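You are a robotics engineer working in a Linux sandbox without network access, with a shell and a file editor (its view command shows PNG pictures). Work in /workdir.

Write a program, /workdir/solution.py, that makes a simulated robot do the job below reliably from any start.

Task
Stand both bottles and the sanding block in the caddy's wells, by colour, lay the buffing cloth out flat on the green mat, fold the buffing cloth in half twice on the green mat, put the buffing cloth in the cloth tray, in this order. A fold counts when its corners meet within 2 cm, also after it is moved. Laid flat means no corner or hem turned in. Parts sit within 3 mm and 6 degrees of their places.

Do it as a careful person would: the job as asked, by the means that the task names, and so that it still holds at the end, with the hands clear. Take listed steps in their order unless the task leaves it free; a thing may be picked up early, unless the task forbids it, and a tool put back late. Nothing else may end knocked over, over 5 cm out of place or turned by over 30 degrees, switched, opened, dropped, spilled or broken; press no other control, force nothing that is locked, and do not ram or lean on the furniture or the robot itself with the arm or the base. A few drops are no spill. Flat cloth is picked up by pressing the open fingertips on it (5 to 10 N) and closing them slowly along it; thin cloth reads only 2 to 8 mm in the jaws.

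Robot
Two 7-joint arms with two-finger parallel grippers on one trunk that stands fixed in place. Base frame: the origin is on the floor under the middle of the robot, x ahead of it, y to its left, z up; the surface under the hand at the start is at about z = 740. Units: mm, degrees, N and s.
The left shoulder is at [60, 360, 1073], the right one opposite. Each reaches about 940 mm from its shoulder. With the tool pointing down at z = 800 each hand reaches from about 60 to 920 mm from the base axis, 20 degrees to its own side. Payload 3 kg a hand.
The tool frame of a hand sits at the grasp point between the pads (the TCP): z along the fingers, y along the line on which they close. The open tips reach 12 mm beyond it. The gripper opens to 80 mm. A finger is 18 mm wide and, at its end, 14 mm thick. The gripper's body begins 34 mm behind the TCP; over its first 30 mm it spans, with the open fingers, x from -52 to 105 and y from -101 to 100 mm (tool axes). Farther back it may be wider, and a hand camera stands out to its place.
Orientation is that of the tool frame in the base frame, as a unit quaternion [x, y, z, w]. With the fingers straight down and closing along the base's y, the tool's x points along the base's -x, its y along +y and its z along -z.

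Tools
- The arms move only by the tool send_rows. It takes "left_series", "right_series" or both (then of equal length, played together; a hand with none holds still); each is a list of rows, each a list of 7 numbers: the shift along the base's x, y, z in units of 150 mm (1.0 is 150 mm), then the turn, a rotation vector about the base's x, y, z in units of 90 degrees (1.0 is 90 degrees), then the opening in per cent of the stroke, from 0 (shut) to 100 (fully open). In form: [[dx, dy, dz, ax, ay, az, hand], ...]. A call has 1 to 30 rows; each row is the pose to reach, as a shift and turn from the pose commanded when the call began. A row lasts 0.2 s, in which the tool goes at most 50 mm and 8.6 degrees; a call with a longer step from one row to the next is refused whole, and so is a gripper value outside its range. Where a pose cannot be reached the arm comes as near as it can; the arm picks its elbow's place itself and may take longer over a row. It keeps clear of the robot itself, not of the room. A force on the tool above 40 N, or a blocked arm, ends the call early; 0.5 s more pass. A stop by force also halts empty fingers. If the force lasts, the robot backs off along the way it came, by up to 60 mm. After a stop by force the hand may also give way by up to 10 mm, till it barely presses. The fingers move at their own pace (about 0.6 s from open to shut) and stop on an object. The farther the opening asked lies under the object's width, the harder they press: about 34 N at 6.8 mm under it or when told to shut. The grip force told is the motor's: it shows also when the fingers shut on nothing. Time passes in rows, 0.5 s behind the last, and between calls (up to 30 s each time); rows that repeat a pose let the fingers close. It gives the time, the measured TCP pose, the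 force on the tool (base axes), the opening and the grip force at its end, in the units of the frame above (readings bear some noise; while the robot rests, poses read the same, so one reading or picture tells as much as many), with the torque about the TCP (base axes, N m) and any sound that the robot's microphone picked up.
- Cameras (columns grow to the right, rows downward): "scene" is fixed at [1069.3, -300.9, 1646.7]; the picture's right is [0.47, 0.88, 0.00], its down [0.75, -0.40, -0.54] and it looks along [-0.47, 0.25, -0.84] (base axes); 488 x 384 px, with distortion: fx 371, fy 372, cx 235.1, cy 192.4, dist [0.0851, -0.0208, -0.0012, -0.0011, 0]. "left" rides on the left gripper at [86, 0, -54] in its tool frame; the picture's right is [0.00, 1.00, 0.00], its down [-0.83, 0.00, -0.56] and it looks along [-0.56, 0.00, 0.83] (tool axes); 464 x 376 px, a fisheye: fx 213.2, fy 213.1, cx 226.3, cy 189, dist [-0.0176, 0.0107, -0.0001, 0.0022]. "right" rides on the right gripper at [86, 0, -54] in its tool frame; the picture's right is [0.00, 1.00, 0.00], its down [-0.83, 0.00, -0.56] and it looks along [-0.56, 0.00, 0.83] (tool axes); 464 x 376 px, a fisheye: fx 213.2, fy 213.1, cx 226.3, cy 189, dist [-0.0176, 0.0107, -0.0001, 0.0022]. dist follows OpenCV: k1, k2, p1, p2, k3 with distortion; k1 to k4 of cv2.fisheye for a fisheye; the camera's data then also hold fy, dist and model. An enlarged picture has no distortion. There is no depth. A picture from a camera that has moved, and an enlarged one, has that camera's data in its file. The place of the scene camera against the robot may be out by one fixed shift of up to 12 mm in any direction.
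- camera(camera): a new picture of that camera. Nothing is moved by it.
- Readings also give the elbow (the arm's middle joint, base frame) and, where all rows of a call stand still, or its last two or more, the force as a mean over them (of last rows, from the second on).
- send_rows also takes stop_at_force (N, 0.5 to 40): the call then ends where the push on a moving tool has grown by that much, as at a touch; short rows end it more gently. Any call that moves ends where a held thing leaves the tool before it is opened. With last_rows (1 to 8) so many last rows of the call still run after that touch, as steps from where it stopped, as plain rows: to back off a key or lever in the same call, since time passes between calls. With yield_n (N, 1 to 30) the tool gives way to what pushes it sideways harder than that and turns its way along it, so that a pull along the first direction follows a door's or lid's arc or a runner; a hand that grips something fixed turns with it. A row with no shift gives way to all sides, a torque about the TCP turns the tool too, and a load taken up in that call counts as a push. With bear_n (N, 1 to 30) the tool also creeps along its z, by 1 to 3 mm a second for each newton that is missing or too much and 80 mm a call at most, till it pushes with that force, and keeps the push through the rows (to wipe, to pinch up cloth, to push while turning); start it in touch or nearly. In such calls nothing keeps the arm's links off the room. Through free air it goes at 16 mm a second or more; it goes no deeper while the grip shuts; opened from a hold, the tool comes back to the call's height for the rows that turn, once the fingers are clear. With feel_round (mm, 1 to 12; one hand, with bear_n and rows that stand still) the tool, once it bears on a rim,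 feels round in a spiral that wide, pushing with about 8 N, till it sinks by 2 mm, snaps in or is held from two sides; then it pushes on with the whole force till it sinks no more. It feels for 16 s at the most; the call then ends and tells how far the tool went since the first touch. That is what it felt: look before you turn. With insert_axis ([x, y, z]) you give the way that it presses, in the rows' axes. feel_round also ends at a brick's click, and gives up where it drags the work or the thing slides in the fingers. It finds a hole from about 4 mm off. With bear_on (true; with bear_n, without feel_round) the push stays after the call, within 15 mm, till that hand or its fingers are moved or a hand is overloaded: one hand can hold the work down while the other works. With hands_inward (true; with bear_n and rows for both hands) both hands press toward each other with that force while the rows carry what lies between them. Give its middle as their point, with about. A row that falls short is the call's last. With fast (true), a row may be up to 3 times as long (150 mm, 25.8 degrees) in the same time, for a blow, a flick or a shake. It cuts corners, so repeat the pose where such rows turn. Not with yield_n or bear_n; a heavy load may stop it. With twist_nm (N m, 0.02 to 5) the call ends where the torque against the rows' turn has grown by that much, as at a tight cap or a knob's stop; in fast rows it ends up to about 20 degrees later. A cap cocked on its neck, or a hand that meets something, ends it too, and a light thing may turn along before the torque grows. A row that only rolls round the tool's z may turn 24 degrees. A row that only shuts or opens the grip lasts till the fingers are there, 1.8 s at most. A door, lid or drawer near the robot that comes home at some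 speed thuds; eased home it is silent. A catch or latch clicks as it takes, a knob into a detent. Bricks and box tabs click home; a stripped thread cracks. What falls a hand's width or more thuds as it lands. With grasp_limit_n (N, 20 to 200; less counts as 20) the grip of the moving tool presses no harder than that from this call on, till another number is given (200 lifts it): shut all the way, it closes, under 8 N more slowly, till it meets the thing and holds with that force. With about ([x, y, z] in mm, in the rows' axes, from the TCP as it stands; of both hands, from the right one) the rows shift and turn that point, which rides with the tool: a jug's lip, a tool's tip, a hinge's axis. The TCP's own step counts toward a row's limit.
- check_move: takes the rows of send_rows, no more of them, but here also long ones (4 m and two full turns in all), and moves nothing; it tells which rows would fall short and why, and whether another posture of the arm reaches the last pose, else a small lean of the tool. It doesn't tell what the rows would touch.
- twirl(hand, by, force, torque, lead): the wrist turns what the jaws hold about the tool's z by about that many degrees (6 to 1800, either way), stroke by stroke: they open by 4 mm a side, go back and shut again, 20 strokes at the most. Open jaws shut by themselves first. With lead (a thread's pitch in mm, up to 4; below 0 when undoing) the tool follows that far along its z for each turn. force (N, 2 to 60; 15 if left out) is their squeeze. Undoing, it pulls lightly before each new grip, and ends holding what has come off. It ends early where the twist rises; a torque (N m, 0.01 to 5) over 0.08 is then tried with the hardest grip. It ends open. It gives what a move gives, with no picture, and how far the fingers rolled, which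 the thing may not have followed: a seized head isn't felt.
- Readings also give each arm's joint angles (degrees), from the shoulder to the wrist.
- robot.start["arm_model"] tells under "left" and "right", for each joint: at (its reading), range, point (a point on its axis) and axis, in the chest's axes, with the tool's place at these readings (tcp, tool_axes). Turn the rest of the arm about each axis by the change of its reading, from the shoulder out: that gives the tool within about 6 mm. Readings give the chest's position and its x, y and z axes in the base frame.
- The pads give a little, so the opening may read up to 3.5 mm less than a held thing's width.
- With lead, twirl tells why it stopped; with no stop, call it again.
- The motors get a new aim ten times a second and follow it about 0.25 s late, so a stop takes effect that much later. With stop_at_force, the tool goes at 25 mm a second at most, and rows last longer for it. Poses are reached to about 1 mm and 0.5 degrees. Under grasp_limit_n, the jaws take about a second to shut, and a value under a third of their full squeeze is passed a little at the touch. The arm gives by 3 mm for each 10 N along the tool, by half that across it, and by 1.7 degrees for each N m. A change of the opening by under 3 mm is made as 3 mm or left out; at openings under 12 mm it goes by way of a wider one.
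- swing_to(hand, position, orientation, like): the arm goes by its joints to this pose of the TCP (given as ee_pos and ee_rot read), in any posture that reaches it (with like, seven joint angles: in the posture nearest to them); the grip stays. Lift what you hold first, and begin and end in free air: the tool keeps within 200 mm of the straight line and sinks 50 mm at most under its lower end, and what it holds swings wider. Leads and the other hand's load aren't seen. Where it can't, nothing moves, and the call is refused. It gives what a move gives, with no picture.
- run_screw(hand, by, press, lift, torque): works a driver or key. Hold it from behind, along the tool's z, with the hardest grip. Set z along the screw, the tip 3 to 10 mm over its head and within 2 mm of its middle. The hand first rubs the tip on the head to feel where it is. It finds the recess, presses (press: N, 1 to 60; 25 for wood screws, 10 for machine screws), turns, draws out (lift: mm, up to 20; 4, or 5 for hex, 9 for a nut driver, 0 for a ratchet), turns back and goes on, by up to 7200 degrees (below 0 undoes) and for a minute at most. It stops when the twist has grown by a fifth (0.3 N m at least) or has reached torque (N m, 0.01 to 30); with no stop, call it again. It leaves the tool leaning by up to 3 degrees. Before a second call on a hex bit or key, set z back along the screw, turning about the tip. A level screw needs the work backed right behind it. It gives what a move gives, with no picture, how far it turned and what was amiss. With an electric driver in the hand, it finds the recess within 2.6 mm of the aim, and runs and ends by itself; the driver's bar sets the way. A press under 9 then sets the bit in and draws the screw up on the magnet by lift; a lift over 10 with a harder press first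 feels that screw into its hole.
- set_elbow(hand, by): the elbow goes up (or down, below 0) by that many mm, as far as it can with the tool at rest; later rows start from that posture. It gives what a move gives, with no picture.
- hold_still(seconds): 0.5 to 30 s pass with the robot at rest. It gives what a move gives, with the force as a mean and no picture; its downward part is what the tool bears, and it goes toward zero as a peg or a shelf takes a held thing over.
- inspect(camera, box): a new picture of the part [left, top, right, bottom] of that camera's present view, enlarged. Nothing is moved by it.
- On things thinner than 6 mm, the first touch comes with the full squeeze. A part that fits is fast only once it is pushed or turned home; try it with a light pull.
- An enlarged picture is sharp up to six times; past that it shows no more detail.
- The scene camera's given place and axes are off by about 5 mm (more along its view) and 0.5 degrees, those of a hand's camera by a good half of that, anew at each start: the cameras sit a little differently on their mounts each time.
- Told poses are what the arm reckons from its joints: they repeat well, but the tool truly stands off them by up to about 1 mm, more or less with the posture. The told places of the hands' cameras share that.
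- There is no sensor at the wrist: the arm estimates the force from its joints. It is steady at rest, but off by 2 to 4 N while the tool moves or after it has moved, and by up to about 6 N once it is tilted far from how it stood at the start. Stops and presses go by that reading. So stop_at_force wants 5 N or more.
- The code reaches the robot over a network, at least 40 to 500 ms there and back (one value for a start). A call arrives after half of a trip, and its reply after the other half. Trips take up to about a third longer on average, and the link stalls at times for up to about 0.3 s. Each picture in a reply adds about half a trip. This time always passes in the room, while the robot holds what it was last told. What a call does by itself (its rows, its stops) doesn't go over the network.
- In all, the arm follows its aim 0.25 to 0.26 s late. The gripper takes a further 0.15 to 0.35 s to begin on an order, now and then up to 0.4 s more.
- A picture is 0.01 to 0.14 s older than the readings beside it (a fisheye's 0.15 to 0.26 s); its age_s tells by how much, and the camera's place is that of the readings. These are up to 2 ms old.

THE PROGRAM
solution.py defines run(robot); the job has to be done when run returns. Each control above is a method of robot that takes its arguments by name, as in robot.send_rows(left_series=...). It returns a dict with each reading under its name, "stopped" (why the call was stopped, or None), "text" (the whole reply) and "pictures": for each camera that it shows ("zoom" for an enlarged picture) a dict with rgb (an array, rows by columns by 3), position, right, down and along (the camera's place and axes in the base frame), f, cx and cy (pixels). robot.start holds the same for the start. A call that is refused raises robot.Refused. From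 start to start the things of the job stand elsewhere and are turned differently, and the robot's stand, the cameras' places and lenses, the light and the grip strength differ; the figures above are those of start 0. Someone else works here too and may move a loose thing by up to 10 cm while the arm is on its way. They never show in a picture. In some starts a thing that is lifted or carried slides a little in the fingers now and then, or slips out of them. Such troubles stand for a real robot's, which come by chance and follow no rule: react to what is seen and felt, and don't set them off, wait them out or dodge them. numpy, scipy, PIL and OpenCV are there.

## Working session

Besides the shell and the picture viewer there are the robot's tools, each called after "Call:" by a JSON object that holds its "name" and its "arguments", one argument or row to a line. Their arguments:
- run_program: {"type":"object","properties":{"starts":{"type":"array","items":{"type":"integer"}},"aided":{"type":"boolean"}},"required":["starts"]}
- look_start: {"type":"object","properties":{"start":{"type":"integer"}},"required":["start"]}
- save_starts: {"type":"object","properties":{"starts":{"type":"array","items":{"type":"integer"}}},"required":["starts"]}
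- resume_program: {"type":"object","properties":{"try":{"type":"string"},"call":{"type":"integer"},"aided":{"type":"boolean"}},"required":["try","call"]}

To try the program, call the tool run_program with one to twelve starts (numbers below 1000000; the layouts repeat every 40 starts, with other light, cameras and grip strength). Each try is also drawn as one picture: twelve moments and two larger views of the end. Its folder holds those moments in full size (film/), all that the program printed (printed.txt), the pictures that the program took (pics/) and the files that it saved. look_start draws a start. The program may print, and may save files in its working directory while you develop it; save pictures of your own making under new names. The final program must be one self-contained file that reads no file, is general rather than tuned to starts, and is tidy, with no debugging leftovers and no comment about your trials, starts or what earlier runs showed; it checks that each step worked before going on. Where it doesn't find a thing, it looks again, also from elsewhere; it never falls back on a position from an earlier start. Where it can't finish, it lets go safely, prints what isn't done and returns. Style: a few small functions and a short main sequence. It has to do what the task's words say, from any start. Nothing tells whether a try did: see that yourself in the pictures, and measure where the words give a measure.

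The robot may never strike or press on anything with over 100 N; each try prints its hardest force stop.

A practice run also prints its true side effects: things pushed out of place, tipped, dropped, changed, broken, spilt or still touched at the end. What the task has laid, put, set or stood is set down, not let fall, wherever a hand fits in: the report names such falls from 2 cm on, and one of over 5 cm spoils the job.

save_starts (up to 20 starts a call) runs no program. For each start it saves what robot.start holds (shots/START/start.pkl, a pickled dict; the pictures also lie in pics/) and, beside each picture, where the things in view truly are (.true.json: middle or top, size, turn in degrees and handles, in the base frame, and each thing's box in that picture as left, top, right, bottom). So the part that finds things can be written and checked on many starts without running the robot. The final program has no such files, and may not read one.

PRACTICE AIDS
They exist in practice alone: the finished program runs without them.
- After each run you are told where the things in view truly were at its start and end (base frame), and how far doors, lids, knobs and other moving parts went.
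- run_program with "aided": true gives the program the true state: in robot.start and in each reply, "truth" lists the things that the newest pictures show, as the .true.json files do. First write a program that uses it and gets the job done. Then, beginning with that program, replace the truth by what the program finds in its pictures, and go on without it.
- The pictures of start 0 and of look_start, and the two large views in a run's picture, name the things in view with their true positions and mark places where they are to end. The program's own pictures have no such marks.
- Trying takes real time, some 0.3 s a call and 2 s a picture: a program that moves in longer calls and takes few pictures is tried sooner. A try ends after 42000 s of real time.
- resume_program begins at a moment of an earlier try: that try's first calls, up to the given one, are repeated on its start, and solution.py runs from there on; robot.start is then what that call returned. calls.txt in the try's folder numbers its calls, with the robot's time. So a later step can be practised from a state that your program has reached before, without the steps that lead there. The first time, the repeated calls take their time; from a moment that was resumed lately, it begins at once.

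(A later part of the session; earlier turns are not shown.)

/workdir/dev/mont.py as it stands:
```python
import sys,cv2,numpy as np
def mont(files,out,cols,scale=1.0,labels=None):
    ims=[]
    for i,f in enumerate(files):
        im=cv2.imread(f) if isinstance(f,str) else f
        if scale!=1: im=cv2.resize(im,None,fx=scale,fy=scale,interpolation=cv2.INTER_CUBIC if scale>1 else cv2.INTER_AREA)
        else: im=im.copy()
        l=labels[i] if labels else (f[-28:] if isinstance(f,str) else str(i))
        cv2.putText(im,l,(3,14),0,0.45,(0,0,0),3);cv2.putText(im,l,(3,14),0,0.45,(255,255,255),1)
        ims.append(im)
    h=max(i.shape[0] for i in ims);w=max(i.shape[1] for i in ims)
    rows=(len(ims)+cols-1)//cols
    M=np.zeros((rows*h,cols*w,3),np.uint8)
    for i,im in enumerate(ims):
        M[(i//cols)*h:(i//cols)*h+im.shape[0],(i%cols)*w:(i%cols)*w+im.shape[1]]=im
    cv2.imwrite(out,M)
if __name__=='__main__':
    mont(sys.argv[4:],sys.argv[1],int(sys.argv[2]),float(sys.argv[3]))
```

```bash
cd /workdir && cat src/d_clothsee.py src/e_hold.py
```

```text
# ---------------------------------------------------------------- seeing the cloth

def cloth_mask(plan, mat):
    """The largest orange patch of a map; on the mat, all that is not green belongs to it."""
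    hue, sat, val = hsv(cv2.GaussianBlur(plan.rgb, (0, 0), 0.7))
    orange = np.where((hue > 8) & (hue < 40) & (val > 0.08) & plan.seen, sat - 0.015 * (hue - 30), 0)
    labels, count = ndimage.label(ndimage.binary_opening(orange > 0.62, iterations=2))
    if not count:
        return labels > 0
    core = labels == 1 + np.argmax(np.bincount(labels.ravel())[1:])
    inset = mat.inset(plan.points[:, :2]).reshape(hue.shape)
    green = ndimage.binary_opening((hue > 90) & (hue < 190) & (sat > 0.25) & (inset > -12))
    on_mat = np.zeros(hue.shape, np.uint8)
    if green.any():
        cv2.fillConvexPoly(on_mat, cv2.convexHull(cv2.findNonZero(green.astype(np.uint8))), 1)
    on_mat = ndimage.binary_erosion(on_mat, iterations=2) | (inset > 10)
    pale = on_mat & ((hue < 70) | (hue > 340)) & (val > 0.12) & (sat > 0.12) & plan.seen
    return ndimage.binary_fill_holes(ndimage.binary_dilation(core, iterations=40, mask=pale | (orange > 0.56)))


def outline_of(plan, mask):
    """The mask's border, anticlockwise, a point every millimetre."""
    found = cv2.findContours(mask.astype(np.uint8), cv2.RETR_EXTERNAL, cv2.CHAIN_APPROX_NONE)[0]
    points = ndimage.gaussian_filter1d(plan.place(max(found, key=len)), 1.5, axis=0, mode='wrap')
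    if cv2.contourArea(points.astype(np.float32), True) < 0:
        points = points[::-1]
    points = np.vstack([points, points[:1]])
    run = np.r_[0, np.cumsum(np.linalg.norm(np.diff(points, axis=0), axis=1))]
    return np.stack([np.interp(np.arange(0, run[-1]), run, c) for c in points.T], 1)


def fit_line(points):
    middle = points.mean(0)
    direction = np.linalg.svd(points - middle, full_matrices=False)[2][0]
    return middle, direction * np.sign(direction @ (points[-1] - points[0]))


def straight_run(points, slack=3.5):
    """How many of the points, from the first on, lie along one line."""
    count = 25
    while count + 5 < len(points):
        middle, direction = fit_line(points[6:count + 5])
        if np.abs((points[6:count + 5] - middle) @ left_of(direction)).max() > slack + count / 100:
            break
        count += 5
    return count


class Corner:
    """A convex point of the outline, with the two edges that leave it."""

    def __init__(self, view, index, sharpness):
        ring = np.roll(view.outline, -index, axis=0)
        self.tip, self.sharpness = ring[0], sharpness
        self.sides = (ring, np.roll(ring[::-1], 1, axis=0))
        self.lengths = [straight_run(side[:340]) for side in self.sides]
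        self.ways = [fit_line(side[6:min(n, 70)])[1] for side, n in zip(self.sides, self.lengths)]
        self.angle = (heading(self.ways[1]) - heading(self.ways[0])) % 360
        self.inward = unit(self.ways[0] + self.ways[1])
        self.light = [np.roll(view.light, -index)[::sign][8:max(n - 15, 25)].mean()
                      for sign, n in zip((1, -1), self.lengths)]
        self.doubt = min(60, 2 * max(0, abs(self.angle - 90) - 6, sharpness - 105) + 600 * max(0, 0.92 - min(self.light)))


class ClothView:
    """The cloth as seen from above."""

    def __init__(self, plan, mat):
        self.plan, self.mask = plan, cloth_mask(plan, mat)
        self.area = self.mask.sum() * plan.grain ** 2
        if self.area < 3000:
            raise Failed('the cloth is not in view')
        self.centre = np.array([plan.x[self.mask].mean(), plan.y[self.mask].mean()])
        self.outline = outline_of(plan, self.mask)
        self.whole = ndimage.binary_erosion(plan.seen, iterations=8)[self.mask].all()
        ahead, behind = (np.roll(self.outline, n, axis=0) - self.outline for n in (-14, 14))
        chord = ahead - behind
        self.normal = chord[:, ::-1] * [1, -1] / np.linalg.norm(chord, axis=1, keepdims=True)
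        value = cv2.GaussianBlur(plan.rgb.max(2).astype(np.float32), (0, 0), 1.5)
        near, far = (plan.sample(value, self.outline + d * self.normal) for d in (6, 22))
        self.light = np.clip(near / np.maximum(far, 1), 0, 1.02)
        angle = np.degrees(np.arctan2(behind[:, 1], behind[:, 0]) - np.arctan2(ahead[:, 1], ahead[:, 0])) % 360
        sharp = (angle == ndimage.minimum_filter1d(angle, 25, mode='wrap')) & (angle < 145)
        self.corners = [Corner(self, i, angle[i]) for i in np.flatnonzero(sharp)]


class Quad:
    """Four straight sides fitted to an outline; the corners run anticlockwise from the near right one."""

    def __init__(self, outline):
        box = Rect(*np.array(cv2.minAreaRect(outline.astype(np.float32)), object)[[0, 2, 1]])
        corners = np.array([box.at(*(box.size / 2 * s)) for s in ((-1, -1), (1, -1), (1, 1), (-1, 1))])
        normals, offsets = [], []
        for a, b in zip(corners, np.roll(corners, -1, axis=0)):
            along, across = (outline - (a + b) / 2) @ unit(b - a), (outline - a) @ left_of(unit(b - a))
            near = outline[(np.abs(along) < 0.36 * norm(b - a)) & (across < 35)]
            point, direction = fit_line(near if len(near) > 0.4 * norm(b - a) else np.array([a, b]))
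            normals.append(left_of(direction))
            offsets.append(left_of(direction) @ point)
        self.corners = np.array([np.linalg.lstsq([normals[i - 1], normals[i]], [offsets[i - 1], offsets[i]])[0]
                                 for i in range(4)])
        self.outline, self.centre = outline, self.corners.mean(0)
        self.middles = (self.corners + np.roll(self.corners, -1, axis=0)) / 2
        self.spans = sorted(np.linalg.norm(self.middles[:2] - self.middles[2:], axis=1))
        self.blunt = max(np.linalg.norm(outline - c, axis=1).min() for c in self.corners)
        self.ragged = max(abs(cv2.pointPolygonTest(self.corners.astype(np.float32), p, True)) for p in outline[::3])
        log('  quad', self.corners.round().astype(int).tolist(), np.round(self.spans), round(self.blunt, 1), round(self.ragged, 1))

    def matches(self, short, long, slack):
        return max(*np.abs(np.subtract(self.spans, (short, long))), self.blunt, self.ragged) < slack


def look_down(rig, hand, xy, half, turn=0, height=1.9):
    """An enlarged picture of the bench round a point, taken from above."""
    out = outward(hand, xy)
    for lean in range(-12, 40, 4):
        q = view_pose([*xy, MAT], max(height * half, 320), heading(out) - SIDE[hand] * turn, (lean + turn / 5) * out)
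        if stretch(hand, q) < ARM_SPAN:
            break
    make_way(rig, hand)
    rig.move({hand: [changed(rig.aim[hand], z=max(rig.aim[hand][2], 950)), q]}, hold=1)
    rig.settle(hand)
    return picture(rig, hand, put(box_body(2 * half, 2 * half, 0, 0), [*xy, MAT, q[3]]))


def measure_mat(rig, hand, mat):
    """Views the mat from three sides, which also tells how the camera sits on the hand."""
    cams = [look_down(rig, hand, mat.centre, 260, *view) for view in ((150, 1.7), (75, 1.3), (0, 1.9))]
    views = [(cam, colour_mask(cam['rgb'], 'green'), box_body(*MAT_SIZE, 0, MAT - BENCH)) for cam in cams]
    place, share, mount = fit(views, [*mat.centre, BENCH, mat.angle], (16, 8, 4, 2), with_mount=True)
    log('mat', hand, place.round(1).tolist(), round(share, 2), mount.round(2).tolist())
    if share < 0.5:
        return mat
    rig.mount[hand] += mount
    return Rect(place, place[3], MAT_SIZE)


def see_cloth(rig, mat, xy, half=235):
    return ClothView(Plan(look_down(rig, nearer_hand(xy), xy, half), xy, half + 40, MAT + 2), mat)


def find_cloth(rig, mat, tray):
    """A view of the whole cloth; it is looked for on the mat first, then round it."""
    for xy in (mat.centre, tray.centre, mat.at(-230, 0), 2 * mat.centre - tray.centre, mat.at(150, 0)):
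        try:
            view = see_cloth(rig, mat, xy)
            return view if view.whole else see_cloth(rig, mat, view.centre, 270)
        except Failed:
            continue
    raise Failed('the cloth was not found')


# ---------------------------------------------------------------- holding the cloth

FINGER = 13.0           # thickness of a fingertip
SHY = 4.0               # a scoop's outer fingertip lands this far off the edge


def holds(rig, hands):
    return all(rig.opening(h) > 0.8 for h in hands)


def tipped(q, lean):
    """The pose with the whole hand turned about a level axis."""
    turned_to = Rot.from_rotvec([lean[1], -lean[0], 0], degrees=True) * tool_rot(q)
    axis = turned_to.apply([0, 0, 1])
    q = changed(q, lean=unit(axis[:2]) * np.degrees(np.arccos(np.clip(-axis[2], -1, 1))))
    return changed(q, yaw=q[3] - (tool_rot(q).inv() * turned_to).as_rotvec(degrees=True)[2])


def resting(q, floor):
    """The pose at the height at which the lowest edge of the fingertips is on a floor."""
    return changed(q, z=floor + np.abs(tool_rot(q).as_matrix()[2]) @ [9, q[6] / 2 + FINGER, TIP])


def pair_poses(middle, z, angle, width, lean=(0, 0), gap=0.0):
    """Both hands on a line that runs at this angle from the right one to the left one, cameras outward.
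    Hands that are close lean apart."""
    apart = np.clip((220 - width) / 5, 0, 22)
    return {h: tipped(pose(middle + SIDE[h] * width / 2 * way(angle), z, angle - 90 - 90 * SIDE[h],
                           -SIDE[h] * apart * way(angle), gap), lean) for h in HANDS}


def strain(poses, obstacles, exact=False):
    """The awkwardness of one hand's pose or of both, with what it costs to have a wrist near the other arm."""
    taken = {h: q if exact else leaned_out(h, q) for h, q in poses.items()}
    cost = sum(awkwardness(h, q, obstacles) + 0.3 * norm(q[4:6] - poses[h][4:6]) + q[2] - poses[h][2]
               for h, q in taken.items())
    wrists = {h: (q[:3] - 207 * finger_way(q))[:2] for h, q in taken.items()}
    for hand in HANDS if len(poses) > 1 else ():
        out, between = outward(hand, wrists[hand]), wrists[OTHER[hand]] - wrists[hand]
        aside = -SIDE[hand] * between @ left_of(out)
        cost += 0.004 * max(0, 200 - aside - max(0, between @ out)) ** 2
    return cost


def carry(rig, stations, **how):
    """Takes the holding hands through stations of poses. Tells whether they got there with the cloth."""
    stopped = rig.move({h: [s[h] for s in stations] for h in stations[0]}, **{'step': 30, **how})
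    return not stopped and holds(rig, stations[0])


def swing(middle, angle, goal, goal_angle, z, width):
    return [pair_poses(middle + (goal - middle) * t, z, angle + (goal_angle - angle) * t, width)
            for t in np.linspace(0, 1, 2 + int(abs(goal_angle - angle) / 8))]


def touch_down(rig, spots, depth):
    """Sets the open fingertips gently on the mat, or on cloth that is at most this deep."""
    for h in spots:
        make_way(rig, h)
    if (rig.move({h: [changed(rig.aim[h], z=max(rig.aim[h][2], 950)), changed(q, z=950)] for h, q in spots.items()})
            or rig.move({h: [resting(q, MAT + 70), resting(q, MAT + depth + 14), resting(q, MAT + depth + 4)]
                         for h, q in spots.items()}, step=30, exact=True)):
        return False
    for h, q in spots.items():
        rig.move({h: [resting(q, MAT - 1.5)]}, step=1.4, exact=True, stop_at_force=12)
    for h, q in spots.items():
        rig.grip([h], [q[6]] * 2, bear_n=7)
    log('  pressed', [(round(float(rig.pos(h)[2] - resting(q, MAT)[2]), 1), rig.read[h + '_ft_force'][2], round(float(rig.rot(h).inv().apply(rig.read[h + '_moment'])[0]), 2)) for h, q in spots.items()])
    return True


def shut(rig, hands):
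    """Closes the fingers slowly, and eases their press on the mat as they meet. Tells whether they hold the cloth."""
    for _ in range(3):
        gap = min(rig.opening(h) for h in hands)
        if gap < 22 or not rig.grip(hands, np.linspace(gap - 6, 12, int(gap / 7))):
            break
    rig.read = rig.robot.send_rows(**{h + '_series': [[0, 0, up / 150, 0, 0, 0, 0] for up in (0.3, 0.8, 1.5, 2.2, 3, 3)]
                                      for h in hands})
    if rig.read['stopped']:
        rig.grip(hands, [0])
    for h in hands:
        rig.aim[h] = rig.measured(h, 0)
    log('  shut', [rig.opening(h) for h in hands], 'call', rig.robot.calls)
    return holds(rig, hands)


def pinch(rig, spots, depth):
    """Presses the open fingertips on the cloth and closes them along it, which raises a ridge in its top layer."""
    return touch_down(rig, spots, depth) and shut(rig, spots)


def scooping(q, inward, depth, gap):
    """From the pose in which the fingers end shut: the one at this opening that has the inner fingertip
    on cloth of this depth and the outer one on the mat."""
    slope = depth / (FINGER + max(gap, 20))
    q = tipped(changed(q, xy=q[:2] - gap / 2 * inward, gap=gap), np.degrees(slope) * inward)
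    return changed(q, z=MAT + depth - slope * gap / 2 + np.abs(tool_rot(q).as_matrix()[2]) @ [9, 0, TIP])


def scoop(rig, spots, inward, depth, gap):
    """Takes all layers at an edge: the inner fingertip pins them while the outer one gathers them along the mat."""
    paths = {h: [scooping(q, inward, depth, g) for g in np.linspace(gap, 12, int(gap / 5))] for h, q in spots.items()}
    if not touch_down(rig, {h: path[0] for h, path in paths.items()}, 3):
        return False
    rig.read = rig.robot.send_rows(**{h + '_series': [row(path[0][:3], tool_rot(path[0]), q) for q in path[1:]]
                                      for h, path in paths.items()})
    return shut(rig, spots)


def let_go(rig, hands, gap=30):
    """Opens the fingers and draws them back."""
    gap = max(gap, *(rig.aim[h][6] for h in hands))
    rig.grip(hands, [gap, gap])
    ways = {}
    for h in hands:
        q = rig.measured(h, gap)
        q[:3] -= 40 * finger_way(q)
        ways[h] = [q, changed(q, z=q[2] + 60)]
    rig.move(ways, step=25)


def put_down(rig, mat):
    """Lowers whatever still hangs in a hand onto the mat and lets go."""
    for hand in sorted(HANDS, key=lambda h: (holds(rig, [h]), h == nearer_hand(mat.centre))):
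        if rig.aim[hand][6] < 1:
            q = rig.measured(hand, 0)
            if holds(rig, [hand]) and q[2] > MAT + 60 and rig.aim[OTHER[hand]][6] > 1:
                park(rig, [OTHER[hand]])
                q = changed(q, xy=mat.at(*np.clip(mat.local(q[:2]), -80, 40)), lean=(0, 0))
                rig.move({hand: [q, changed(q, z=MAT + 60)]}, step=30)
            let_go(rig, [hand])
```

```bash
cd /workdir && cat src/f_spread.py src/g_fold.py
```

```text
# ---------------------------------------------------------------- spreading the cloth

TIP_GAP = 56.0          # opening for a pinch at a point of the outline
HEM_GAP, HEM_DEPTH = 36.0, 1.3      # scoop at a hem
END = 16.0              # from a corner to the middle of a scoop, along the hem
HANG = MAT + CLOTH + 20     # height at which a cloth held by its hem is clear of the mat


def tip_options(mat, view, obstacles, variant):
    """Ways to lift the cloth by one point of its outline and to draw it across the mat, so that its farthest corner
    trails behind. The variants differ in how it is pinched and how it is turned as it hangs."""
    for c, hand, flip in itertools.product(view.corners, HANDS, (0, 180)):
        turn = flip + 90 * (variant % 2)
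        xy = c.tip + (np.clip(20 / np.tan(np.radians(c.sharpness / 2)), 20, 40) if variant % 2 else 22) * c.inward
        yaw = yaw_for(hand, xy, heading(c.inward) + turn)
        cost, spot = min(((awkwardness(hand, q, obstacles) + norm(q[4:6]), q) for q in
                          (resting(pose(xy, 0, yaw, tilt * way(yaw), TIP_GAP), MAT) for tilt in (0, 20, -20))), key=first)
        lead = unit(mat.axes[0] + SIDE[hand] * mat.axes[1])
        start = mat.centre - 230 * lead
        top = pose(start, MAT + 440, yaw_for(hand, mat.centre, heading(-lead) + turn + 55 * (variant // 2 % 3)), gap=0)
        path = [changed(spot, xy=xy + 60 * c.inward, z=MAT + 260, gap=0), top, changed(top, z=top[2] - 45),
                changed(top, xy=start + 70 * lead, z=top[2] - 85), changed(top, xy=start + 410 * lead, z=MAT + 35)]
        cost += sum(strain({hand: q, OTHER[hand]: parked(OTHER[hand])}, obstacles) for q in path[1::3]) + 60 * (mat.inset(xy) < 40)
        yield (cost + 700 - norm(c.tip - view.centre) + max(0, c.sharpness - 90) - 300 * np.mean(c.light),
               partial(trail_by_tip, hand, spot, path))


def trail_by_tip(hand, spot, path, rig):
    stations = [{hand: q} for q in path]
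    return pinch(rig, {hand: spot}, 10) and carry(rig, stations[:2], step=45, hold=5) and carry(rig, stations[2:])


def hem_spots(a, b, inward):
    """The middle and the angle of a scoop with both hands at two points of a hem, and its poses."""
    middle, angle = (a + b) / 2 + (HEM_GAP - SHY) * inward, 90 + wrap(heading(a - b) - 90, 180)
    return middle, angle, pair_poses(middle, MAT + 16, angle, norm(a - b))


def hem_cost(mat, obstacles, a, b, inward):
    """The strain of a scoop at a hem, and more where a fingertip could catch the mat's edge."""
    return (strain(hem_spots(a, b, inward)[2], obstacles, True)
            + sum(np.clip(3 * (25 - mat.inset(p)), 0, 70) for p in (a, b)))


def trail_stations(centre, lead, angle, width):
    """Lays a cloth that hangs by its hem, from the lower edge on."""
    return [pair_poses(centre + run * lead, z, angle, width, lean * lead) for run, z, lean in
            ((-175, HANG, 0), (-175, MAT + 287, 0), (-150, MAT + 257, 0), (112, MAT + 24, -15))]


def overhang(mat, centre, angle, size):
    """How far a rectangle of cloth would stick out over the mat's edge; below zero it lies within."""
    return -mat.inset(put(box_body(*size, 0, 0), [*centre, 0, angle])[:, :2]).min()


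def overreach(stations):
    return sum(max(0, norm(q[:2] - SHOULDER[h][:2]) - 810) for s in stations for h, q in s.items())


def best_lay(mat, obstacles, a, b, inward, width):
    """The cost and the place of the best way to lay the cloth by its hem: a whole hem squarely on the mat,
    part of one so that the other hem of the corner at a can be taken next."""
    angle = hem_spots(a, b, inward)[1]
    facing, corner_side = np.sign(-inward @ left_of(way(angle))), np.sign((a - b) @ way(angle))
    whole, lays = width > 220, []
    angles = [t for t in mat.angle + np.arange(0, 181, 15) if 25 < t < 155] if whole else (40, 55, 125, 140)
    for angle, side, u, v in itertools.product(angles, (1, -1), (0, -15, -30, -60), (-35, 0, 35)):
        centre, lead, out = mat.at(u, v), side * left_of(way(angle)), corner_side * way(angle)
        if whole:
            cost = np.interp(overhang(mat, centre, angle, (CLOTH, CLOTH)), (-40, -10, 10, 100), (0, 25, 130, 200))
        else:
            hem = mat.at(2 * u, 2 * v) + 110 * out
            centre = hem - (END + width / 2) * out
            cost = 0.01 * (u * u + v * v) + overreach([pair_poses(hem, MAT, 90 + wrap(angle, 180), CLOTH)])
        lays.append((cost + 110 * (side != facing), (centre, lead, angle)))
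    lays.sort(key=lambda lay: lay[0] + 2 * overreach(trail_stations(*lay[1], width)[::3]))
    return min(((cost + sum(strain(s, obstacles) for s in trail_stations(*lay, width)[::3]), lay)
                for cost, lay in lays[:16]), key=first)


def hem_options(mat, view, obstacles):
    """Ways to lift the cloth by a straight stretch of the outline that lies as low as only a hem does."""
    for c, k in itertools.product(view.corners, (0, 1)):
        length = c.lengths[k]
        if 110 <= length <= CLOTH + 20 and c.light[k] > 0.885:
            far = min(view.corners, key=lambda other: norm(other.tip - c.sides[k][length]))
            if norm(far.tip - c.sides[k][length]) < 35 and norm(far.tip - c.tip) > 110:
                length = int(norm(far.tip - c.tip))
            a, b = c.sides[k][[int(END), length - int(END)]]
            inward, width = left_of(unit(b - a)) * (1 - 2 * k), min(norm(b - a), CLOTH - 2 * END)
            cost, lay = best_lay(mat, obstacles, a, b, inward, width)
            cost += hem_cost(mat, obstacles, a, b, inward) + c.doubt + (far.doubt if width > 220 else 60)
            yield (cost + 0.6 * (CLOTH - length) + 1500 * max(0, 0.95 - c.light[k]),
                   partial(trail_by_hem, a, b, inward, width, lay))


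def trail_by_hem(a, b, inward, width, lay, rig):
    """Scoops up a hem at two points, lifts the cloth clear and lays it down again."""
    (middle, angle, spots), (centre, lead, last_angle) = hem_spots(a, b, inward), lay
    lift = [pair_poses(middle + 30 * inward, MAT + 150, angle, width),
            *swing(middle + 60 * inward, angle, centre - 175 * lead, last_angle, HANG, width)]
    return (scoop(rig, spots, inward, HEM_DEPTH, HEM_GAP) and carry(rig, lift, step=35, hold=5)
            and carry(rig, trail_stations(*lay, width)[1:]))


def lies_flat(mat, quad):
    return quad.matches(CLOTH - 4, CLOTH - 4, 13) and mat.inset(quad.outline).min() > -8


def spread_cloth(rig, mat, tray, obstacles):
    """Lifts and lays the cloth till it lies flat on the mat. Returns its sides."""
    by_tip = by_hem = 0
    for _ in range(12):
        view = find_cloth(rig, mat, tray)
        dbg(rig, 'top', view)
        quad = Quad(view.outline)
        if lies_flat(mat, quad):
            return quad
        cost, action = min(hem_options(mat, view, obstacles), key=first, default=(np.inf, None))
        by_hem += 1
        if cost > 560 or by_hem > (6 if view.area > 0.8 * CLOTH ** 2 else 3):
            cost, action = min(tip_options(mat, view, obstacles, by_tip), key=first)
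            by_tip, by_hem = by_tip + 1, 0
        log('  ->', action.func.__name__, round(cost), [np.hstack(d).round(1).tolist() if np.iterable(d) else round(d) for d in action.args[1:2 if by_hem == 0 else 5]])
        if action(rig):
            let_go(rig, [h for h in HANDS if rig.aim[h][6] < 1])
        else:
            by_hem += 2
        put_down(rig, mat)
    raise Failed('the cloth does not lie flat')


# ---------------------------------------------------------------- folding and stowing the cloth

HALF = CLOTH / 2
MIDDLE_GAP = 56.0       # opening for the pinch along the first crease
END_GAP, END_DEPTH, END_WIDTH = 36.0, 2.8, 116.0    # scoop at the end of the once folded cloth
STACK_GAP, STACK_DEPTH = 50.0, 5.0                  # scoop at the four corners of the twice folded cloth


def end_spots(middle, inward):
    return pair_poses(middle + (END_GAP - SHY) * inward, MAT + 18, heading(inward) + 90, END_WIDTH)


def drape_stations(centre, angle, width):
    """Lays a cloth that hangs by its middle line; the crease ends toward the robot."""
    lead = left_of(way(angle))
    return [pair_poses(centre - 102 * lead, MAT + 145, angle, width),
            pair_poses(centre + 70 * lead, MAT + 24, angle, width, -20 * lead)]


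def drape_cost(mat, obstacles, centre, angle, width):
    inward = way(angle) * np.sign(way(angle)[0])
    return (3 * max(0, 14 + overhang(mat, centre, angle, (CLOTH, HALF))) + sum(strain(s, obstacles) for s in drape_stations(centre, angle, width))
            + strain({h: changed(q, z=MAT + 40) for h, q in end_spots(centre - (HALF - 12) * inward, inward).items()},
                     obstacles, True))


def fold_once(rig, mat, sheet, obstacles):
    """Pinches the flat cloth along its middle line, lifts it so that its halves hang together, and lays it down."""
    right, left = sheet.middles[[0, 2]]
    middle, facing, width = (left + right) / 2, heading(left - right), norm(left - right) - 30
    centre, angle = min(((mat.at(u, v), a) for u in range(-60, 1, 15) for v in range(-30, 31, 15)
                         for a in (35, 45, 55, 65, 115, 125, 135, 145)), key=lambda p: drape_cost(mat, obstacles, *p, width))
    log('fold once', mat.local(centre).round(), angle, round(drape_cost(mat, obstacles, centre, angle, width)))
    spots = pair_poses(middle, MAT, facing, width, gap=MIDDLE_GAP)
    for hand, q in spots.items():
        spots[hand] = min((resting(changed(q, lean=-tilt * way(q[3])), MAT) for tilt in (0, 12, -12, 24, -22, 36)),
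                          key=lambda p: awkwardness(hand, p, obstacles) + 0.3 * norm(p[4:6]))
    rig.top_ids = corners(rig)[:, 0] > middle[0]  # DBG
    if not pinch(rig, spots, 2):
        return False
    return (carry(rig, swing(middle, facing, centre - 102 * left_of(way(angle)), angle, MAT + 180, width), hold=3)
            and carry(rig, drape_stations(centre, angle, width), step=25))


def hem_shortfalls(rig, mat, ends, across):
    """By how much the upper hem of the once folded cloth falls short of the lower one, at its two ends."""
    middle, hand = ends.mean(0), nearer_hand(ends.mean(0))
    q = pose(middle, MAT + 200, easy_yaw(hand, middle) - 110 * SIDE[hand])
    for _ in range(3):
        q[:2] += middle + 100 * across - (q[:3] + tool_rot(leaned_out(hand, q)).apply(LENS))[:2]
        q[:2] -= max(0, norm(q[:2] - SHOULDER[hand][:2]) - 830) * outward(hand, q)
    make_way(rig, hand)
    rig.move({hand: [changed(rig.aim[hand], z=max(rig.aim[hand][2], 950)), q]}, hold=1)
    cams = [picture(rig, hand, put(box_body(130, 80, 0, 10), [*(end + 50 * unit(middle - end) - 20 * across), MAT, heading(end - middle)]))
            for end in ends]
    C = corners(rig); pickle.dump((cams, ends, across, C, rig.top_ids, rig.mat_dbg), open(f'h{rig.robot.calls}.pkl', 'wb'))  # DBG
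    D = [min(C[rig.top_ids ^ True, :2], key=lambda c: norm(c - e)) - min(C[rig.top_ids, :2], key=lambda c: norm(c - e)) for e in ends]
    log('  short', [(round(d @ across), round(d @ left_of(across))) for d in D], (C[:, 2] - 743).astype(int).tolist(), 'call', rig.robot.calls)
    return np.array([d @ across for d in D])


def even_out(rig, mat, strip):
    """Slides the upper layer of the once folded cloth with two fingertips till its hem lies on the lower one."""
    i = max(range(4), key=lambda i: strip.middles[i][0] - 9 * norm(strip.middles[i] - strip.centre))
    ends = strip.corners[[i, (i + 1) % 4]]
    along = unit(ends[1] - ends[0])
    across = -left_of(along)
    short = hem_shortfalls(rig, mat, ends, across) + 1
    if np.abs(short).max() < 5:
        return True
    skew = (short[1] - short[0]) / CLOTH
    spots = {h: resting(leaned_out(h, q, 695), MAT) for h, q in
             pair_poses(strip.centre + 25 * across, MAT + 16, heading(along), 210).items()}
    if touch_down(rig, spots, 5):
        shifts = {h: (short.mean() + SIDE[h] * 105 * skew) * across - 100 * skew * along for h in HANDS}
        rig.read = rig.robot.send_rows(**{h + '_series': [[*(t * shifts[h] / 150).tolist(), 0, 0, 0, 0, 0]
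                                                          for t in np.linspace(0, 1, 9)[1:]] for h in HANDS})
    rig.move({h: [changed(rig.measured(h, 0), z=MAT + 60), changed(rig.measured(h, 30), z=MAT + 120)] for h in HANDS}, step=25)
    return False


def seen_near(rig, hand, mat, xy):
    """The points of cloth round a place on the mat, as the camera of a holding hand shows them."""
    plan = Plan(picture(rig, hand), xy, 70, MAT + 3, 0.7)
    mask = ndimage.binary_opening(cloth_mask(plan, mat), iterations=2)
    dbg_near(rig, plan, mask)
    return plan.points[mask.ravel(), :2]


def layer_missed(rig, hand, mat, xy):
    """Whether cloth still lies at a place from which all layers should have been lifted."""
    return (np.linalg.norm(seen_near(rig, hand, mat, xy) - xy, axis=1) < 12).sum() > 150


def zigzag(start, angle, steps):
    return [pair_poses(start + run * way(angle - 90), MAT + z, angle, END_WIDTH) for run, z in steps]


def stack_spots(hand, tip, inward):
    xy = tip + (STACK_GAP - SHY) * inward
    return [pose(xy, MAT + 17, yaw_for(hand, xy, heading(inward) + turn), gap=0) for turn in (90, -90)]


def zigzag_cost(mat, obstacles, start, angle, open_hand, tray_hand):
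    lead, out = way(angle - 90), SIDE[open_hand] * way(angle)
    inset = mat.inset(put(box_body(HALF, HALF, 0, 0), [*(start + 85 * lead), 0, angle])[:, :2]).min()
    stack = stack_spots(tray_hand, start + HALF / 2 * out, unit(lead - out))
    return (0.05 * max(0, 50 - inset) ** 2 + 0.05 * abs(angle - 90) + easiest(tray_hand, stack, obstacles)[0]
            + sum(strain(s, obstacles) for s in zigzag(start, angle, ((0, 310), (205, 135), (40, 24)))))


def fold_again(rig, mat, strip, obstacles, tray_hand):
    """Lifts the once folded cloth by its near end, lays half of it away from the robot and the other half
    back on top, onto the lower corners as they are seen. Returns where the four corners meet, or None."""
    i = min(range(4), key=lambda i: strip.middles[i][0] - 9 * norm(strip.middles[i] - strip.centre))
    inward = unit(strip.centre - strip.middles[i])
    facing, grip = heading(inward) + 90, strip.middles[i] + (END_GAP - SHY) * inward
    hand = 'left' if inward[1] < 0 else 'right'
    start, angle = min(((mat.at(u, v), a) for u in (-150, -130, -110, -90) for v in range(-80, 81, 40)
                        for a in range(50, 131, 20)), key=lambda p: zigzag_cost(mat, obstacles, *p, hand, tray_hand))
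    log('fold again', mat.local(start).round(), angle, round(zigzag_cost(mat, obstacles, start, angle, hand, tray_hand)))
    if not (scoop(rig, end_spots(strip.middles[i], inward), inward, END_DEPTH, END_GAP)
            and carry(rig, zigzag(grip, facing, [(20, 55)]), step=20, hold=1)):
        return None
    if layer_missed(rig, hand, mat, strip.middles[i] + 14 * inward + SIDE[hand] * 60 * way(facing)):
        carry(rig, zigzag(grip, facing, [(0, 24)]), step=20)
        return None
    lead, out = way(angle - 90), SIDE[hand] * way(angle)
    if not (carry(rig, zigzag(grip, facing, [(70, 165)]) + swing(grip + 90 * inward, facing, start - 30 * lead, angle, MAT + 310, END_WIDTH), hold=4)
            and carry(rig, zigzag(start, angle, ((-30, 282), (205, 135), (165, 112), (115, 78))), step=22, hold=1)):
        return None
    corner = start + 8 * lead + HALF / 2 * out
    for run, z in ((55, 44), (LANDING, 25)):
        points = seen_near(rig, hand, mat, corner) - corner
        if len(points):
            points = points[np.linalg.norm(points - points[np.argmax(points @ (out - lead))], axis=1) < 30]
            corner = corner + np.percentile(points @ lead, 1) * lead + np.percentile(points @ out, 99) * out
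        aside = (corner - start) @ out - END_WIDTH / 2 - 14
        turned_to = angle - SIDE[hand] * np.degrees(aside / HALF)
        hold = corner + run * way(turned_to - 90) - SIDE[hand] * (END_WIDTH / 2 + 6) * way(turned_to)
        log('  corner', corner.round(1), round((corner - start) @ lead, 1), round(aside, 1))
        if not carry(rig, [pair_poses(hold, MAT + z, turned_to, END_WIDTH, (44 - z) / 2 * lead)], step=15, hold=1):
            return None
    return corner
LANDING = 28


def tray_stations(hand, tray, side, obstacles):
    """The cost and the poses of the easiest way to lay the hanging cloth along a diagonal of the tray.
    side: the hand's yaw against the way in which it draws."""
    options = []
    for turn in (45, 135, 225, 315):
        lead = way(tray.angle + turn)
        q = pose(tray.centre, 0, yaw_for(hand, tray.centre, tray.angle + turn + side), gap=0)
        path = [changed(q, xy=q[:2] + run * lead, z=MAT + z) for run, z in ((-150, 245), (-114, 240), (-114, 195), (74, 28))]
        path[-1] = tipped(path[-1], -15 * lead)
        options.append((sum(strain({hand: p}, obstacles) for p in path), [{hand: p} for p in path]))
    return min(options, key=lambda o: o[0])


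def stow(rig, hand, mat, tray, square, corner, obstacles):
    """Takes the folded cloth by its four corners and lays it in the tray. Returns the tray as last seen, or None."""
    tip = min(square.corners, key=lambda c: norm(c - corner))
    inward = unit(square.centre - tip)
    tip = tip + ((square.outline - tip) @ inward).min() * inward
    spot = min(stack_spots(hand, tip, inward), key=lambda q: awkwardness(hand, changed(q, xy=tip + 20 * inward), obstacles)
               + tray_stations(hand, tray, q[3] - heading(-inward), obstacles)[0])
    lift = [{hand: changed(spot, xy=spot[:2] + run * inward, z=MAT + z)} for run, z in ((0, 26), (20, 65), (70, 165), (85, 240))]
    if not (scoop(rig, {hand: spot}, inward, STACK_DEPTH, STACK_GAP) and carry(rig, lift[1:2], step=20, hold=1)):
        return None
    if layer_missed(rig, hand, mat, tip + 20 * inward):
        carry(rig, lift[:1], step=20)
        return None
    if not carry(rig, lift[2:]):
        return None
    for _ in range(3):
        _, stations = tray_stations(hand, tray, spot[3] - heading(-inward), obstacles)
        if not carry(rig, stations[:1], hold=2):
            return None
        seen = find_sheet([picture(rig, hand)], 'blue', TRAY_SIZE, TRAY_RIM - 6)
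        log('  tray', tray.centre.round(), seen and seen.centre.round())
        if not seen or norm(seen.centre - tray.centre) + abs(wrap(seen.angle - tray.angle, 90)) < 14:
            break
        tray = seen
    return tray if carry(rig, stations[1:2], hold=3) and carry(rig, stations[2:], step=20) else None
```

```bash
cd /workdir && cat dev/q.py dev/k1.py dev/dbg.py dev/b.sh dev/dg.py; python3 dev/dg.py 075
```

```text
def begin(robot,m=None):
    robot=Spy(robot); rig=Rig(robot); robot.rig=rig
    t=truth(robot.start,'green mat'); mat=Rect(t['top'],t['yaw'],t['size']) if t else Rect((609,-15),0,(370,390)); rig.mat_dbg=(mat.centre,mat.angle,mat.size)
    return rig,mat
def fake_obstacles(rig,mat,tray):
    T=rig.robot.T; parts=make_parts(); sd=-np.sign(mat.local(tray.centre)[1]); caddy=np.array([*mat.at(-70*sd,270*sd),BENCH,mat.angle+90+90*sd])
    P=[put(p.shape.skin,p.seat(caddy)) for p in parts]+[put(p.shape.skin,[*T[p.name]['centre'][:2],BENCH,T[p.name]['yaw']]) for p in parts if p.name in T]
    return np.vstack(P)
def folds(rig,mat,tray,sheet,obs):
    res=[]; A='left' if mat.local(tray.centre)[1]>0 else 'right'
    if sheet is not None:
        ok=fold_once(rig,mat,sheet,obs)
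        if ok: let_go(rig,HANDS)
        put_down(rig,mat)
    for k in range(4):
        v=see_cloth(rig,mat,mat.centre); dbg(rig,'top',v); strip=Quad(v.outline)
        if not strip.matches(152,298,24): return 'no strip'
        if k==3 or even_out(rig,mat,strip): break
    c=fold_again(rig,mat,strip,obs,A)
    if c is not None: let_go(rig,HANDS,60)
    put_down(rig,mat)
    v=see_cloth(rig,mat,mat.at(-40,0),190); dbg(rig,'top',v); sq=Quad(v.outline); res.append(spread_of(rig))
    if c is None or not sq.matches(150,150,25): return 'no square',res
    t=stow(rig,A,mat,tray,sq,c,obs)
    if t: let_go(rig,[A],40)
    put_down(rig,mat)
    v=see_cloth(rig,mat,t.centre if t else mat.centre,150); dbg(rig,'top',v); Quad(v.outline); res.append(spread_of(rig))
    return 'stowed' if t else 'not stowed',res

def run(robot):
    robot=Spy(robot); rig=Rig(robot); robot.rig=rig
    mat,tray=survey(rig); obs=fake_obstacles(rig,mat,tray)
    for h in HANDS: mat=measure_mat(rig,h,mat)
    rig.mat_dbg=(mat.centre,mat.angle,mat.size); log('true mat',robot.T['green mat_top'])
    try: print(folds(rig,mat,tray,spread_cloth(rig,mat,tray,obs),obs))
    except Failed as e: print(e)
    log('real',round(time.time()-_T0))


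import pickle, time
_n = [0]
_T0 = time.time()
def log(*a):
    with open('log.txt', 'a') as f: print(*a, file=f)
def truth(r, name, key=None):
    for t in r.get('truth', []):
        if t['name'] == name and (key is None or key in t): return t
def dbg(rig, name, view=None):
    _n[0] += 1; n = f'd{_n[0]:02d}_{name}'
    if view is None:
        c = np.mean([rig.pos(h) for h in HANDS if rig.aim[h][6] < 1] or [np.array([650, 0, 800])], 0)
        r = rig.robot.inspect(camera='scene', box=_box(rig, put(box_body(340, 340, 742, c[2] + 30), [c[0], c[1], 0, 0])))
        cv2.imwrite(n + '.png', r['pictures']['zoom']['rgb'][:, :, ::-1]); t = truth(r, 'buffing cloth')
    else:
        t = rig.__dict__.get('truth_cloth')
        pickle.dump((view.plan.cam, t, view.plan.origin + view.plan.x.shape[0] * view.plan.grain / 2, rig.__dict__.get('mat_dbg')), open(n + '.pkl', 'wb'))
    log(n, 't', rig.read['t'], 'call', rig.robot.calls, [rig.opening(h) for h in HANDS], t and np.array(t['own_corners']).astype(int).tolist(), t and t['lies_open'])
def _box(rig, pts):
    uv = project(rig.robot.start['pictures']['scene'], pts)
    return [int(v) for v in (*np.clip(uv.min(0), 0, [450, 350]), *np.clip(uv.max(0), 30, [488, 384]))]
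class Spy:
    """counts calls, logs stops, keeps the truth"""
    def __init__(s, robot):
        s._r = robot; s.start = robot.start; s.Refused = robot.Refused; s.calls = 0; s.rig = None; s.T = {}; s.keep(robot.start)
        if 'scene' not in s.start.get('pictures', {}) or 'left' not in s.start['pictures'] or 'right' not in s.start['pictures']:
            s.start = dict(s.start); s.start['pictures'] = {}
            for c in ('scene', 'left', 'right'):
                r = robot.camera(camera=c); s.start['pictures'][c] = r['pictures'][c]; s.calls += 1
                s.start['truth'] = s.start.get('truth', []) + r.get('truth', [])
            if 'left_ee_pos' not in s.start:
                r = robot.hold_still(seconds=0.5); s.calls += 1
                s.start.update({k: v for k, v in r.items() if k not in ('pictures', 'truth')})
    def keep(s, r):
        for t in r.get('truth', []): s.T[t['name'] + ('_top' if 'top' in t else '')] = t
    def __getattr__(s, name):
        f = getattr(s._r, name)
        def g(**kw):
            r = f(**kw); s.calls += 1
            if r.get('stopped'): log('  STOP call', s.calls, r["stopped"][:230])
            if name == 'send_rows':
                extra = [l for l in r['text'].split('\n') if not l.startswith(('t:', 'left_', 'right_', 'chest', 'left joints', 'right joints', 'stop'))]
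                if extra: log('  call', s.calls, ' | '.join(extra)[:260])
            if s.rig is not None and truth(r, 'buffing cloth'): s.rig.truth_cloth = truth(r, 'buffing cloth')
            s.last = r; s.keep(r)
            return r
        return g
def dbg_pic(rig, name):
    _n[0] += 1; n = f'p{_n[0]:02d}_{name}'
    (k, cam), = rig.robot.last['pictures'].items()
    pickle.dump((cam, dict(rig.robot.T), {k: v for k, v in rig.read.items() if k not in ('pictures', 'truth')}, dict(rig.mount)), open(n + '.pkl', 'wb'))
    log(n, 't', rig.read['t'], 'call', rig.robot.calls, [rig.read[h + '_joint angles'] for h in HANDS if rig.pos(h)[2] < 1100])
def snap(rig, hand, name, half=60):
    _n[0] += 1; n = f'd{_n[0]:02d}_{name}'
    cam = picture(rig, hand, put(box_body(2*half, 2*half, -half, half/2), [*rig.pos(hand), rig.aim[hand][3]]) if half else None)
    cv2.imwrite(n + '.png', cam['rgb'][::-1, ::-1, ::-1]); t = truth(rig.robot.last, 'buffing cloth')
    log(n, 'call', rig.robot.calls, [rig.opening(h) for h in HANDS], [rig.pos(h).round().tolist() for h in HANDS], t and np.array(t['own_corners']).astype(int).tolist())
def corners(rig):
    return np.array(rig.robot.T['buffing cloth']['own_corners'])
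def dbg_near(rig, plan, mask):
    _n[0] += 1; n = f'd{_n[0]:02d}_near'; im = plan.rgb[:, :, ::-1].copy()
    im[mask & ~ndimage.binary_erosion(mask)] = 255
    t = truth(rig.robot.last, 'buffing cloth')
    for k in (t['own_corners'] if t else []): cv2.circle(im, tuple(((np.array(k[:2]) - plan.origin) / plan.grain).astype(int).tolist()), 2, (255, 0, 255), 1)
    cv2.circle(im, (100, 100), 17, (255, 255, 0), 1)
    cv2.imwrite(n + '.png', im); log(n, 'call', rig.robot.calls, [rig.opening(h) for h in HANDS], t and np.array(t['own_corners']).astype(int).tolist())
def spread_of(rig):
    if 'buffing cloth' not in rig.robot.T: return None
    C = corners(rig); D = C[:, None] - C; return round(float(np.linalg.norm(D[..., :2], axis=2).max())), round(float(np.linalg.norm(D, axis=2).max()))
#!/bin/bash
cd /workdir; cat $(ls src/[a-y]*.py) dev/dbg.py "$@" > solution.py; python3 -c "import solution"
import sys,re,glob
for d in sorted(glob.glob(f'runs/{sys.argv[1]}_start{sys.argv[2] if len(sys.argv)>2 else "*"}'),key=lambda d:int(d.split('start')[1])):
    o=d.split('start')[1]+':'
    for l in open(d+'/log.txt'):
        w=l.split()
        if re.match(r'd\d+_top',l): o+=f" |{w[0][1:3]}c{w[4]} {w[-1][1:]}"
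        elif l.startswith('  ->'): o+=f" {w[1].split('_')[-1]}{w[2]}"+(f"w{m.group(1)}" if (m:=re.search(r'\], (\d+), \[',l)) else '')
        elif l.startswith('  shut'): o+=' '+re.search(r'\[(.*)\]',l).group(1).replace(', ','/')
        elif 'passed its limit' in l and 'STOP' in l: o+=' F'+re.search(r'at (\d+) N',l).group(1)+'@'+w[2]
        elif 'out of reach' in l: o+=' REACH@'+w[1]
        elif 'NO ROOM' in l: o+=' NOROOM'
        elif 'left the tool' in l: o+=' ~'
        elif 'STOP' in l and 'as was asked' not in l: o+=' STOP@'+w[2]
        elif l.startswith('  call'): o+=' NOTE@'+w[1]
        elif l.startswith('  short'): o+=' '+re.search(r'\[.*\]',l).group(0).replace(' ','')
        elif l.startswith('fold'): o+=' '+w[1]
    print(o,open(d+'/printed.txt').read().split('\n')[0])
3: |01c21 .23 tip358 3.0 |02c37 .46 hem484w87 REACH@40 |03c43 .46 tip293 3.0 |04c59 .48 hem366w113 2.9/2.7 |05c77 .67 hem210w162 2.9/2.9 |06c96 .82 hem242w249 F56@104 2.3/3.0 |07c114 .97 once 2.7/10.6 |08c132 .52 [(18,6),(-2,3)][8,0,10,9] |09c148 .51 [(4,1),(-2,2)][7,6,0,0] |10c164 .51 [(4,1),(-2,2)][7,6,0,0] |11c180 .51 again 5.5/8.0 |15c204 .27 4.4 |17c222 .25 ('stowed', [(11, 17), (13, 15)])
4: |01c21 .23 tip354 2.2 |02c35 .4 tip246 3.0 |03c47 .48 hem282w147 REACH@52 3.7/3.0 |04c64 .39 hem253w251 2.6/9.2 |05c81 .85 hem194w258 3.3/2.2 |06c98 .88 hem282w151 2.6/2.6 |07c116 .78 tip275 3.0 |08c128 .44 hem194w196 3.0/2.6 |09c146 .84 hem539w177 REACH@149 |10c152 .84 hem538w177 REACH@155 |11c158 .84 tip254 3.3 |12c170 .42 hem165w216 3.3/3.3 the cloth does not lie flat
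5: |01c24 .24 tip369 4.3 |02c36 .33 tip320 4.6 |03c50 .41 tip283 2.4 |04c62 .37 hem370w93 ~ 2.7/2.7 |05c80 .52 tip318 3.8 |06c92 .35 hem368w112 ~ 2.7/4.1 |07c110 .65 tip275 F40@115 2.7 |08c122 .36 tip307 ~ 4.3 |09c134 .39 tip331 4.1 |10c146 .36 hem367w98 ~ 1.9/2.4 |11c162 .43 hem449w127 8.1/3.0 |12c180 .75 hem272w205 3.0/1.9 the cloth does not lie flat
6: |01c21 .27 tip370 4.3 |02c33 .42 tip278 1.7 |03c45 .47 hem439w88 2.4/2.6 |04c64 .71 tip325 0.0 |05c74 .71 tip338 2.9 |06c87 .33 tip280 2.6 |07c99 .29 tip322 1.9 |08c111 .46 hem363w75 2.9/3.1 |09c130 .68 tip355 F47@135 3.4 |10c143 .52 tip277 3.6 |11c155 .47 tip291 3.6 |12c168 .5 hem347w92 2.4/1.9 the cloth does not lie flat
8: |01c23 .24 tip336 2.0 |02c35 .52 hem426w91 REACH@39 2.3/2.2 STOP@45 REACH@45 REACH@47 REACH@49 REACH@50 REACH@52 |03c54 .49 tip282 2.6 |04c67 .58 tip262 3.0 |05c79 .34 tip288 2.5 |06c91 .46 tip283 2.9 |07c103 .41 hem368w127 2.7/1.8 |08c121 .64 hem360w242 2.3/2.5 |09c138 .94 hem205w193 2.1/2.3 |10c158 .94 hem381w137 3.2/2.7 |11c178 .81 hem446w158 3.6/2.7 |12c196 .79 tip324 ~ 3.6 the cloth does not lie flat
14: |01c22 .22 tip374 ~ 3.9 |02c34 .3 hem406w101 2.5/7.3 STOP@45 NOTE@45 NOTE@46 |03c53 .56 tip307 3.4 |04c65 .59 tip252 2.8 |05c77 .34 tip280 3.4 |06c89 .43 tip271 1.7 |07c102 .46 tip298 3.4 |08c114 .49 tip273 ~ 2.8 |09c127 .61 hem319w125 2.8/2.5 |10c144 .75 hem391w119 2.5/2.8 |11c161 .8 tip383 2.5 |12c173 .52 tip309 3.1 the cloth does not lie flat
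16: |01c24 .2 tip362 4.3 |02c36 .39 tip302 3.8 |03c48 .5 hem263w83 2.7/3.0 |04c67 .59 hem219w245 10.3/3.0 |05c84 .98 once 2.4/3.0 |06c102 .51 [(2,-13),(15,-15)][6,14,0,0] |07c117 .5 [(-1,-10),(1,-9)][6,13,0,0] again 4.1/3.5 |11c143 .28 3.8 |13c158 .28 ('not stowed', [(45, 51), (50, 58)])
17: |01c21 .23 tip358 3.5 |02c33 .38 tip286 3.5 |03c46 .43 tip279 ~ 2.9 |04c58 .43 tip261 6.9 |05c70 .35 hem287w176 3.2/2.2 |06c86 .77 hem302w194 F67@95 2.4/2.9 |07c108 .92 hem340w209 3.5/2.6 |08c127 .88 hem430w249 REACH@130 |09c135 .88 tip263 2.9 |10c147 .26 tip244 ~ 2.6 |11c159 .39 hem318w80 3.0/3.2 |12c178 .49 tip276 3.7 the cloth does not lie flat
```

```bash
cd /workdir && cat dev/vt.py; PAT='*top*' SC=0.33 COLS=12 python3 dev/vt.py runs/075_start4 runs/075_start5 runs/075_start6 runs/075_start8 runs/075_start14 runs/075_start17; python3 -c "
import cv2; print(cv2.imread('dev/m1.png').shape)"
```

```text
import sys,pickle,glob;sys.path.insert(0,'dev')
from mont import mont
for _f in 'a_core b_see d_clothsee'.split(): exec(open(f'src/{_f}.py').read())
def draw(v,t=None):
    im=v.plan.rgb[:,:,::-1].copy(); P=lambda p:tuple(((np.array(p[:2])-v.plan.origin)/v.plan.grain).round().astype(int).tolist())
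    for p,l in zip(v.outline[::2],v.light[::2]): cv2.circle(im,P(p),0,(255,255,255) if l>0.93 else (255,0,0) if l>0.85 else (0,0,0),2)
    if t:
        for k in t['own_corners']: cv2.circle(im,P(k),5,(255,0,255),2)
    for c in v.corners:
        if 60<c.angle<120:
            for w,n in zip(c.ways,c.lengths): cv2.line(im,P(c.tip),P(c.tip+w*n),(0,0,255),1)
            s=f"{c.angle:.0f} {c.lengths[0]},{c.lengths[1]} {c.light[0]*100:.0f},{c.light[1]*100:.0f}"
            o=P(c.tip-c.inward*14); o=(min(max(o[0]-60,0),im.shape[1]-150),o[1]+4)
            cv2.putText(im,s,o,0,0.45,(0,0,0),3);cv2.putText(im,s,o,0,0.45,(0,255,255),1)
    return im
if __name__=='__main__':
    import os
    ims=[];L=[]; sc=float(os.environ.get('SC',0.6)); cols=int(os.environ.get('COLS',6))
    fs=[]
    for f in sys.argv[1:]:
        fs+=sorted(glob.glob(f+'/d[0-9]*'+os.environ.get('PAT','*'))) if os.path.isdir(f) else [f]
    for f in fs:
        if f.endswith('png'):
            im=cv2.imread(f); ims.append(cv2.resize(im,None,fx=480/max(im.shape),fy=480/max(im.shape))); L.append(f[14:-4]); continue
        cam,t,c,m=pickle.load(open(f,'rb'))[:4]
        v=ClothView(Plan(cam,c,int(os.environ.get('HALF',240)),743,int(os.environ.get('HALF',240))/240),Rect(*m)); ims.append(draw(v,t)); L.append(f[14:-4]+f' {v.area/900:.0f}%')
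    mont(ims,'dev/m1.png',cols,sc,L)
(948, 1896, 3)
```

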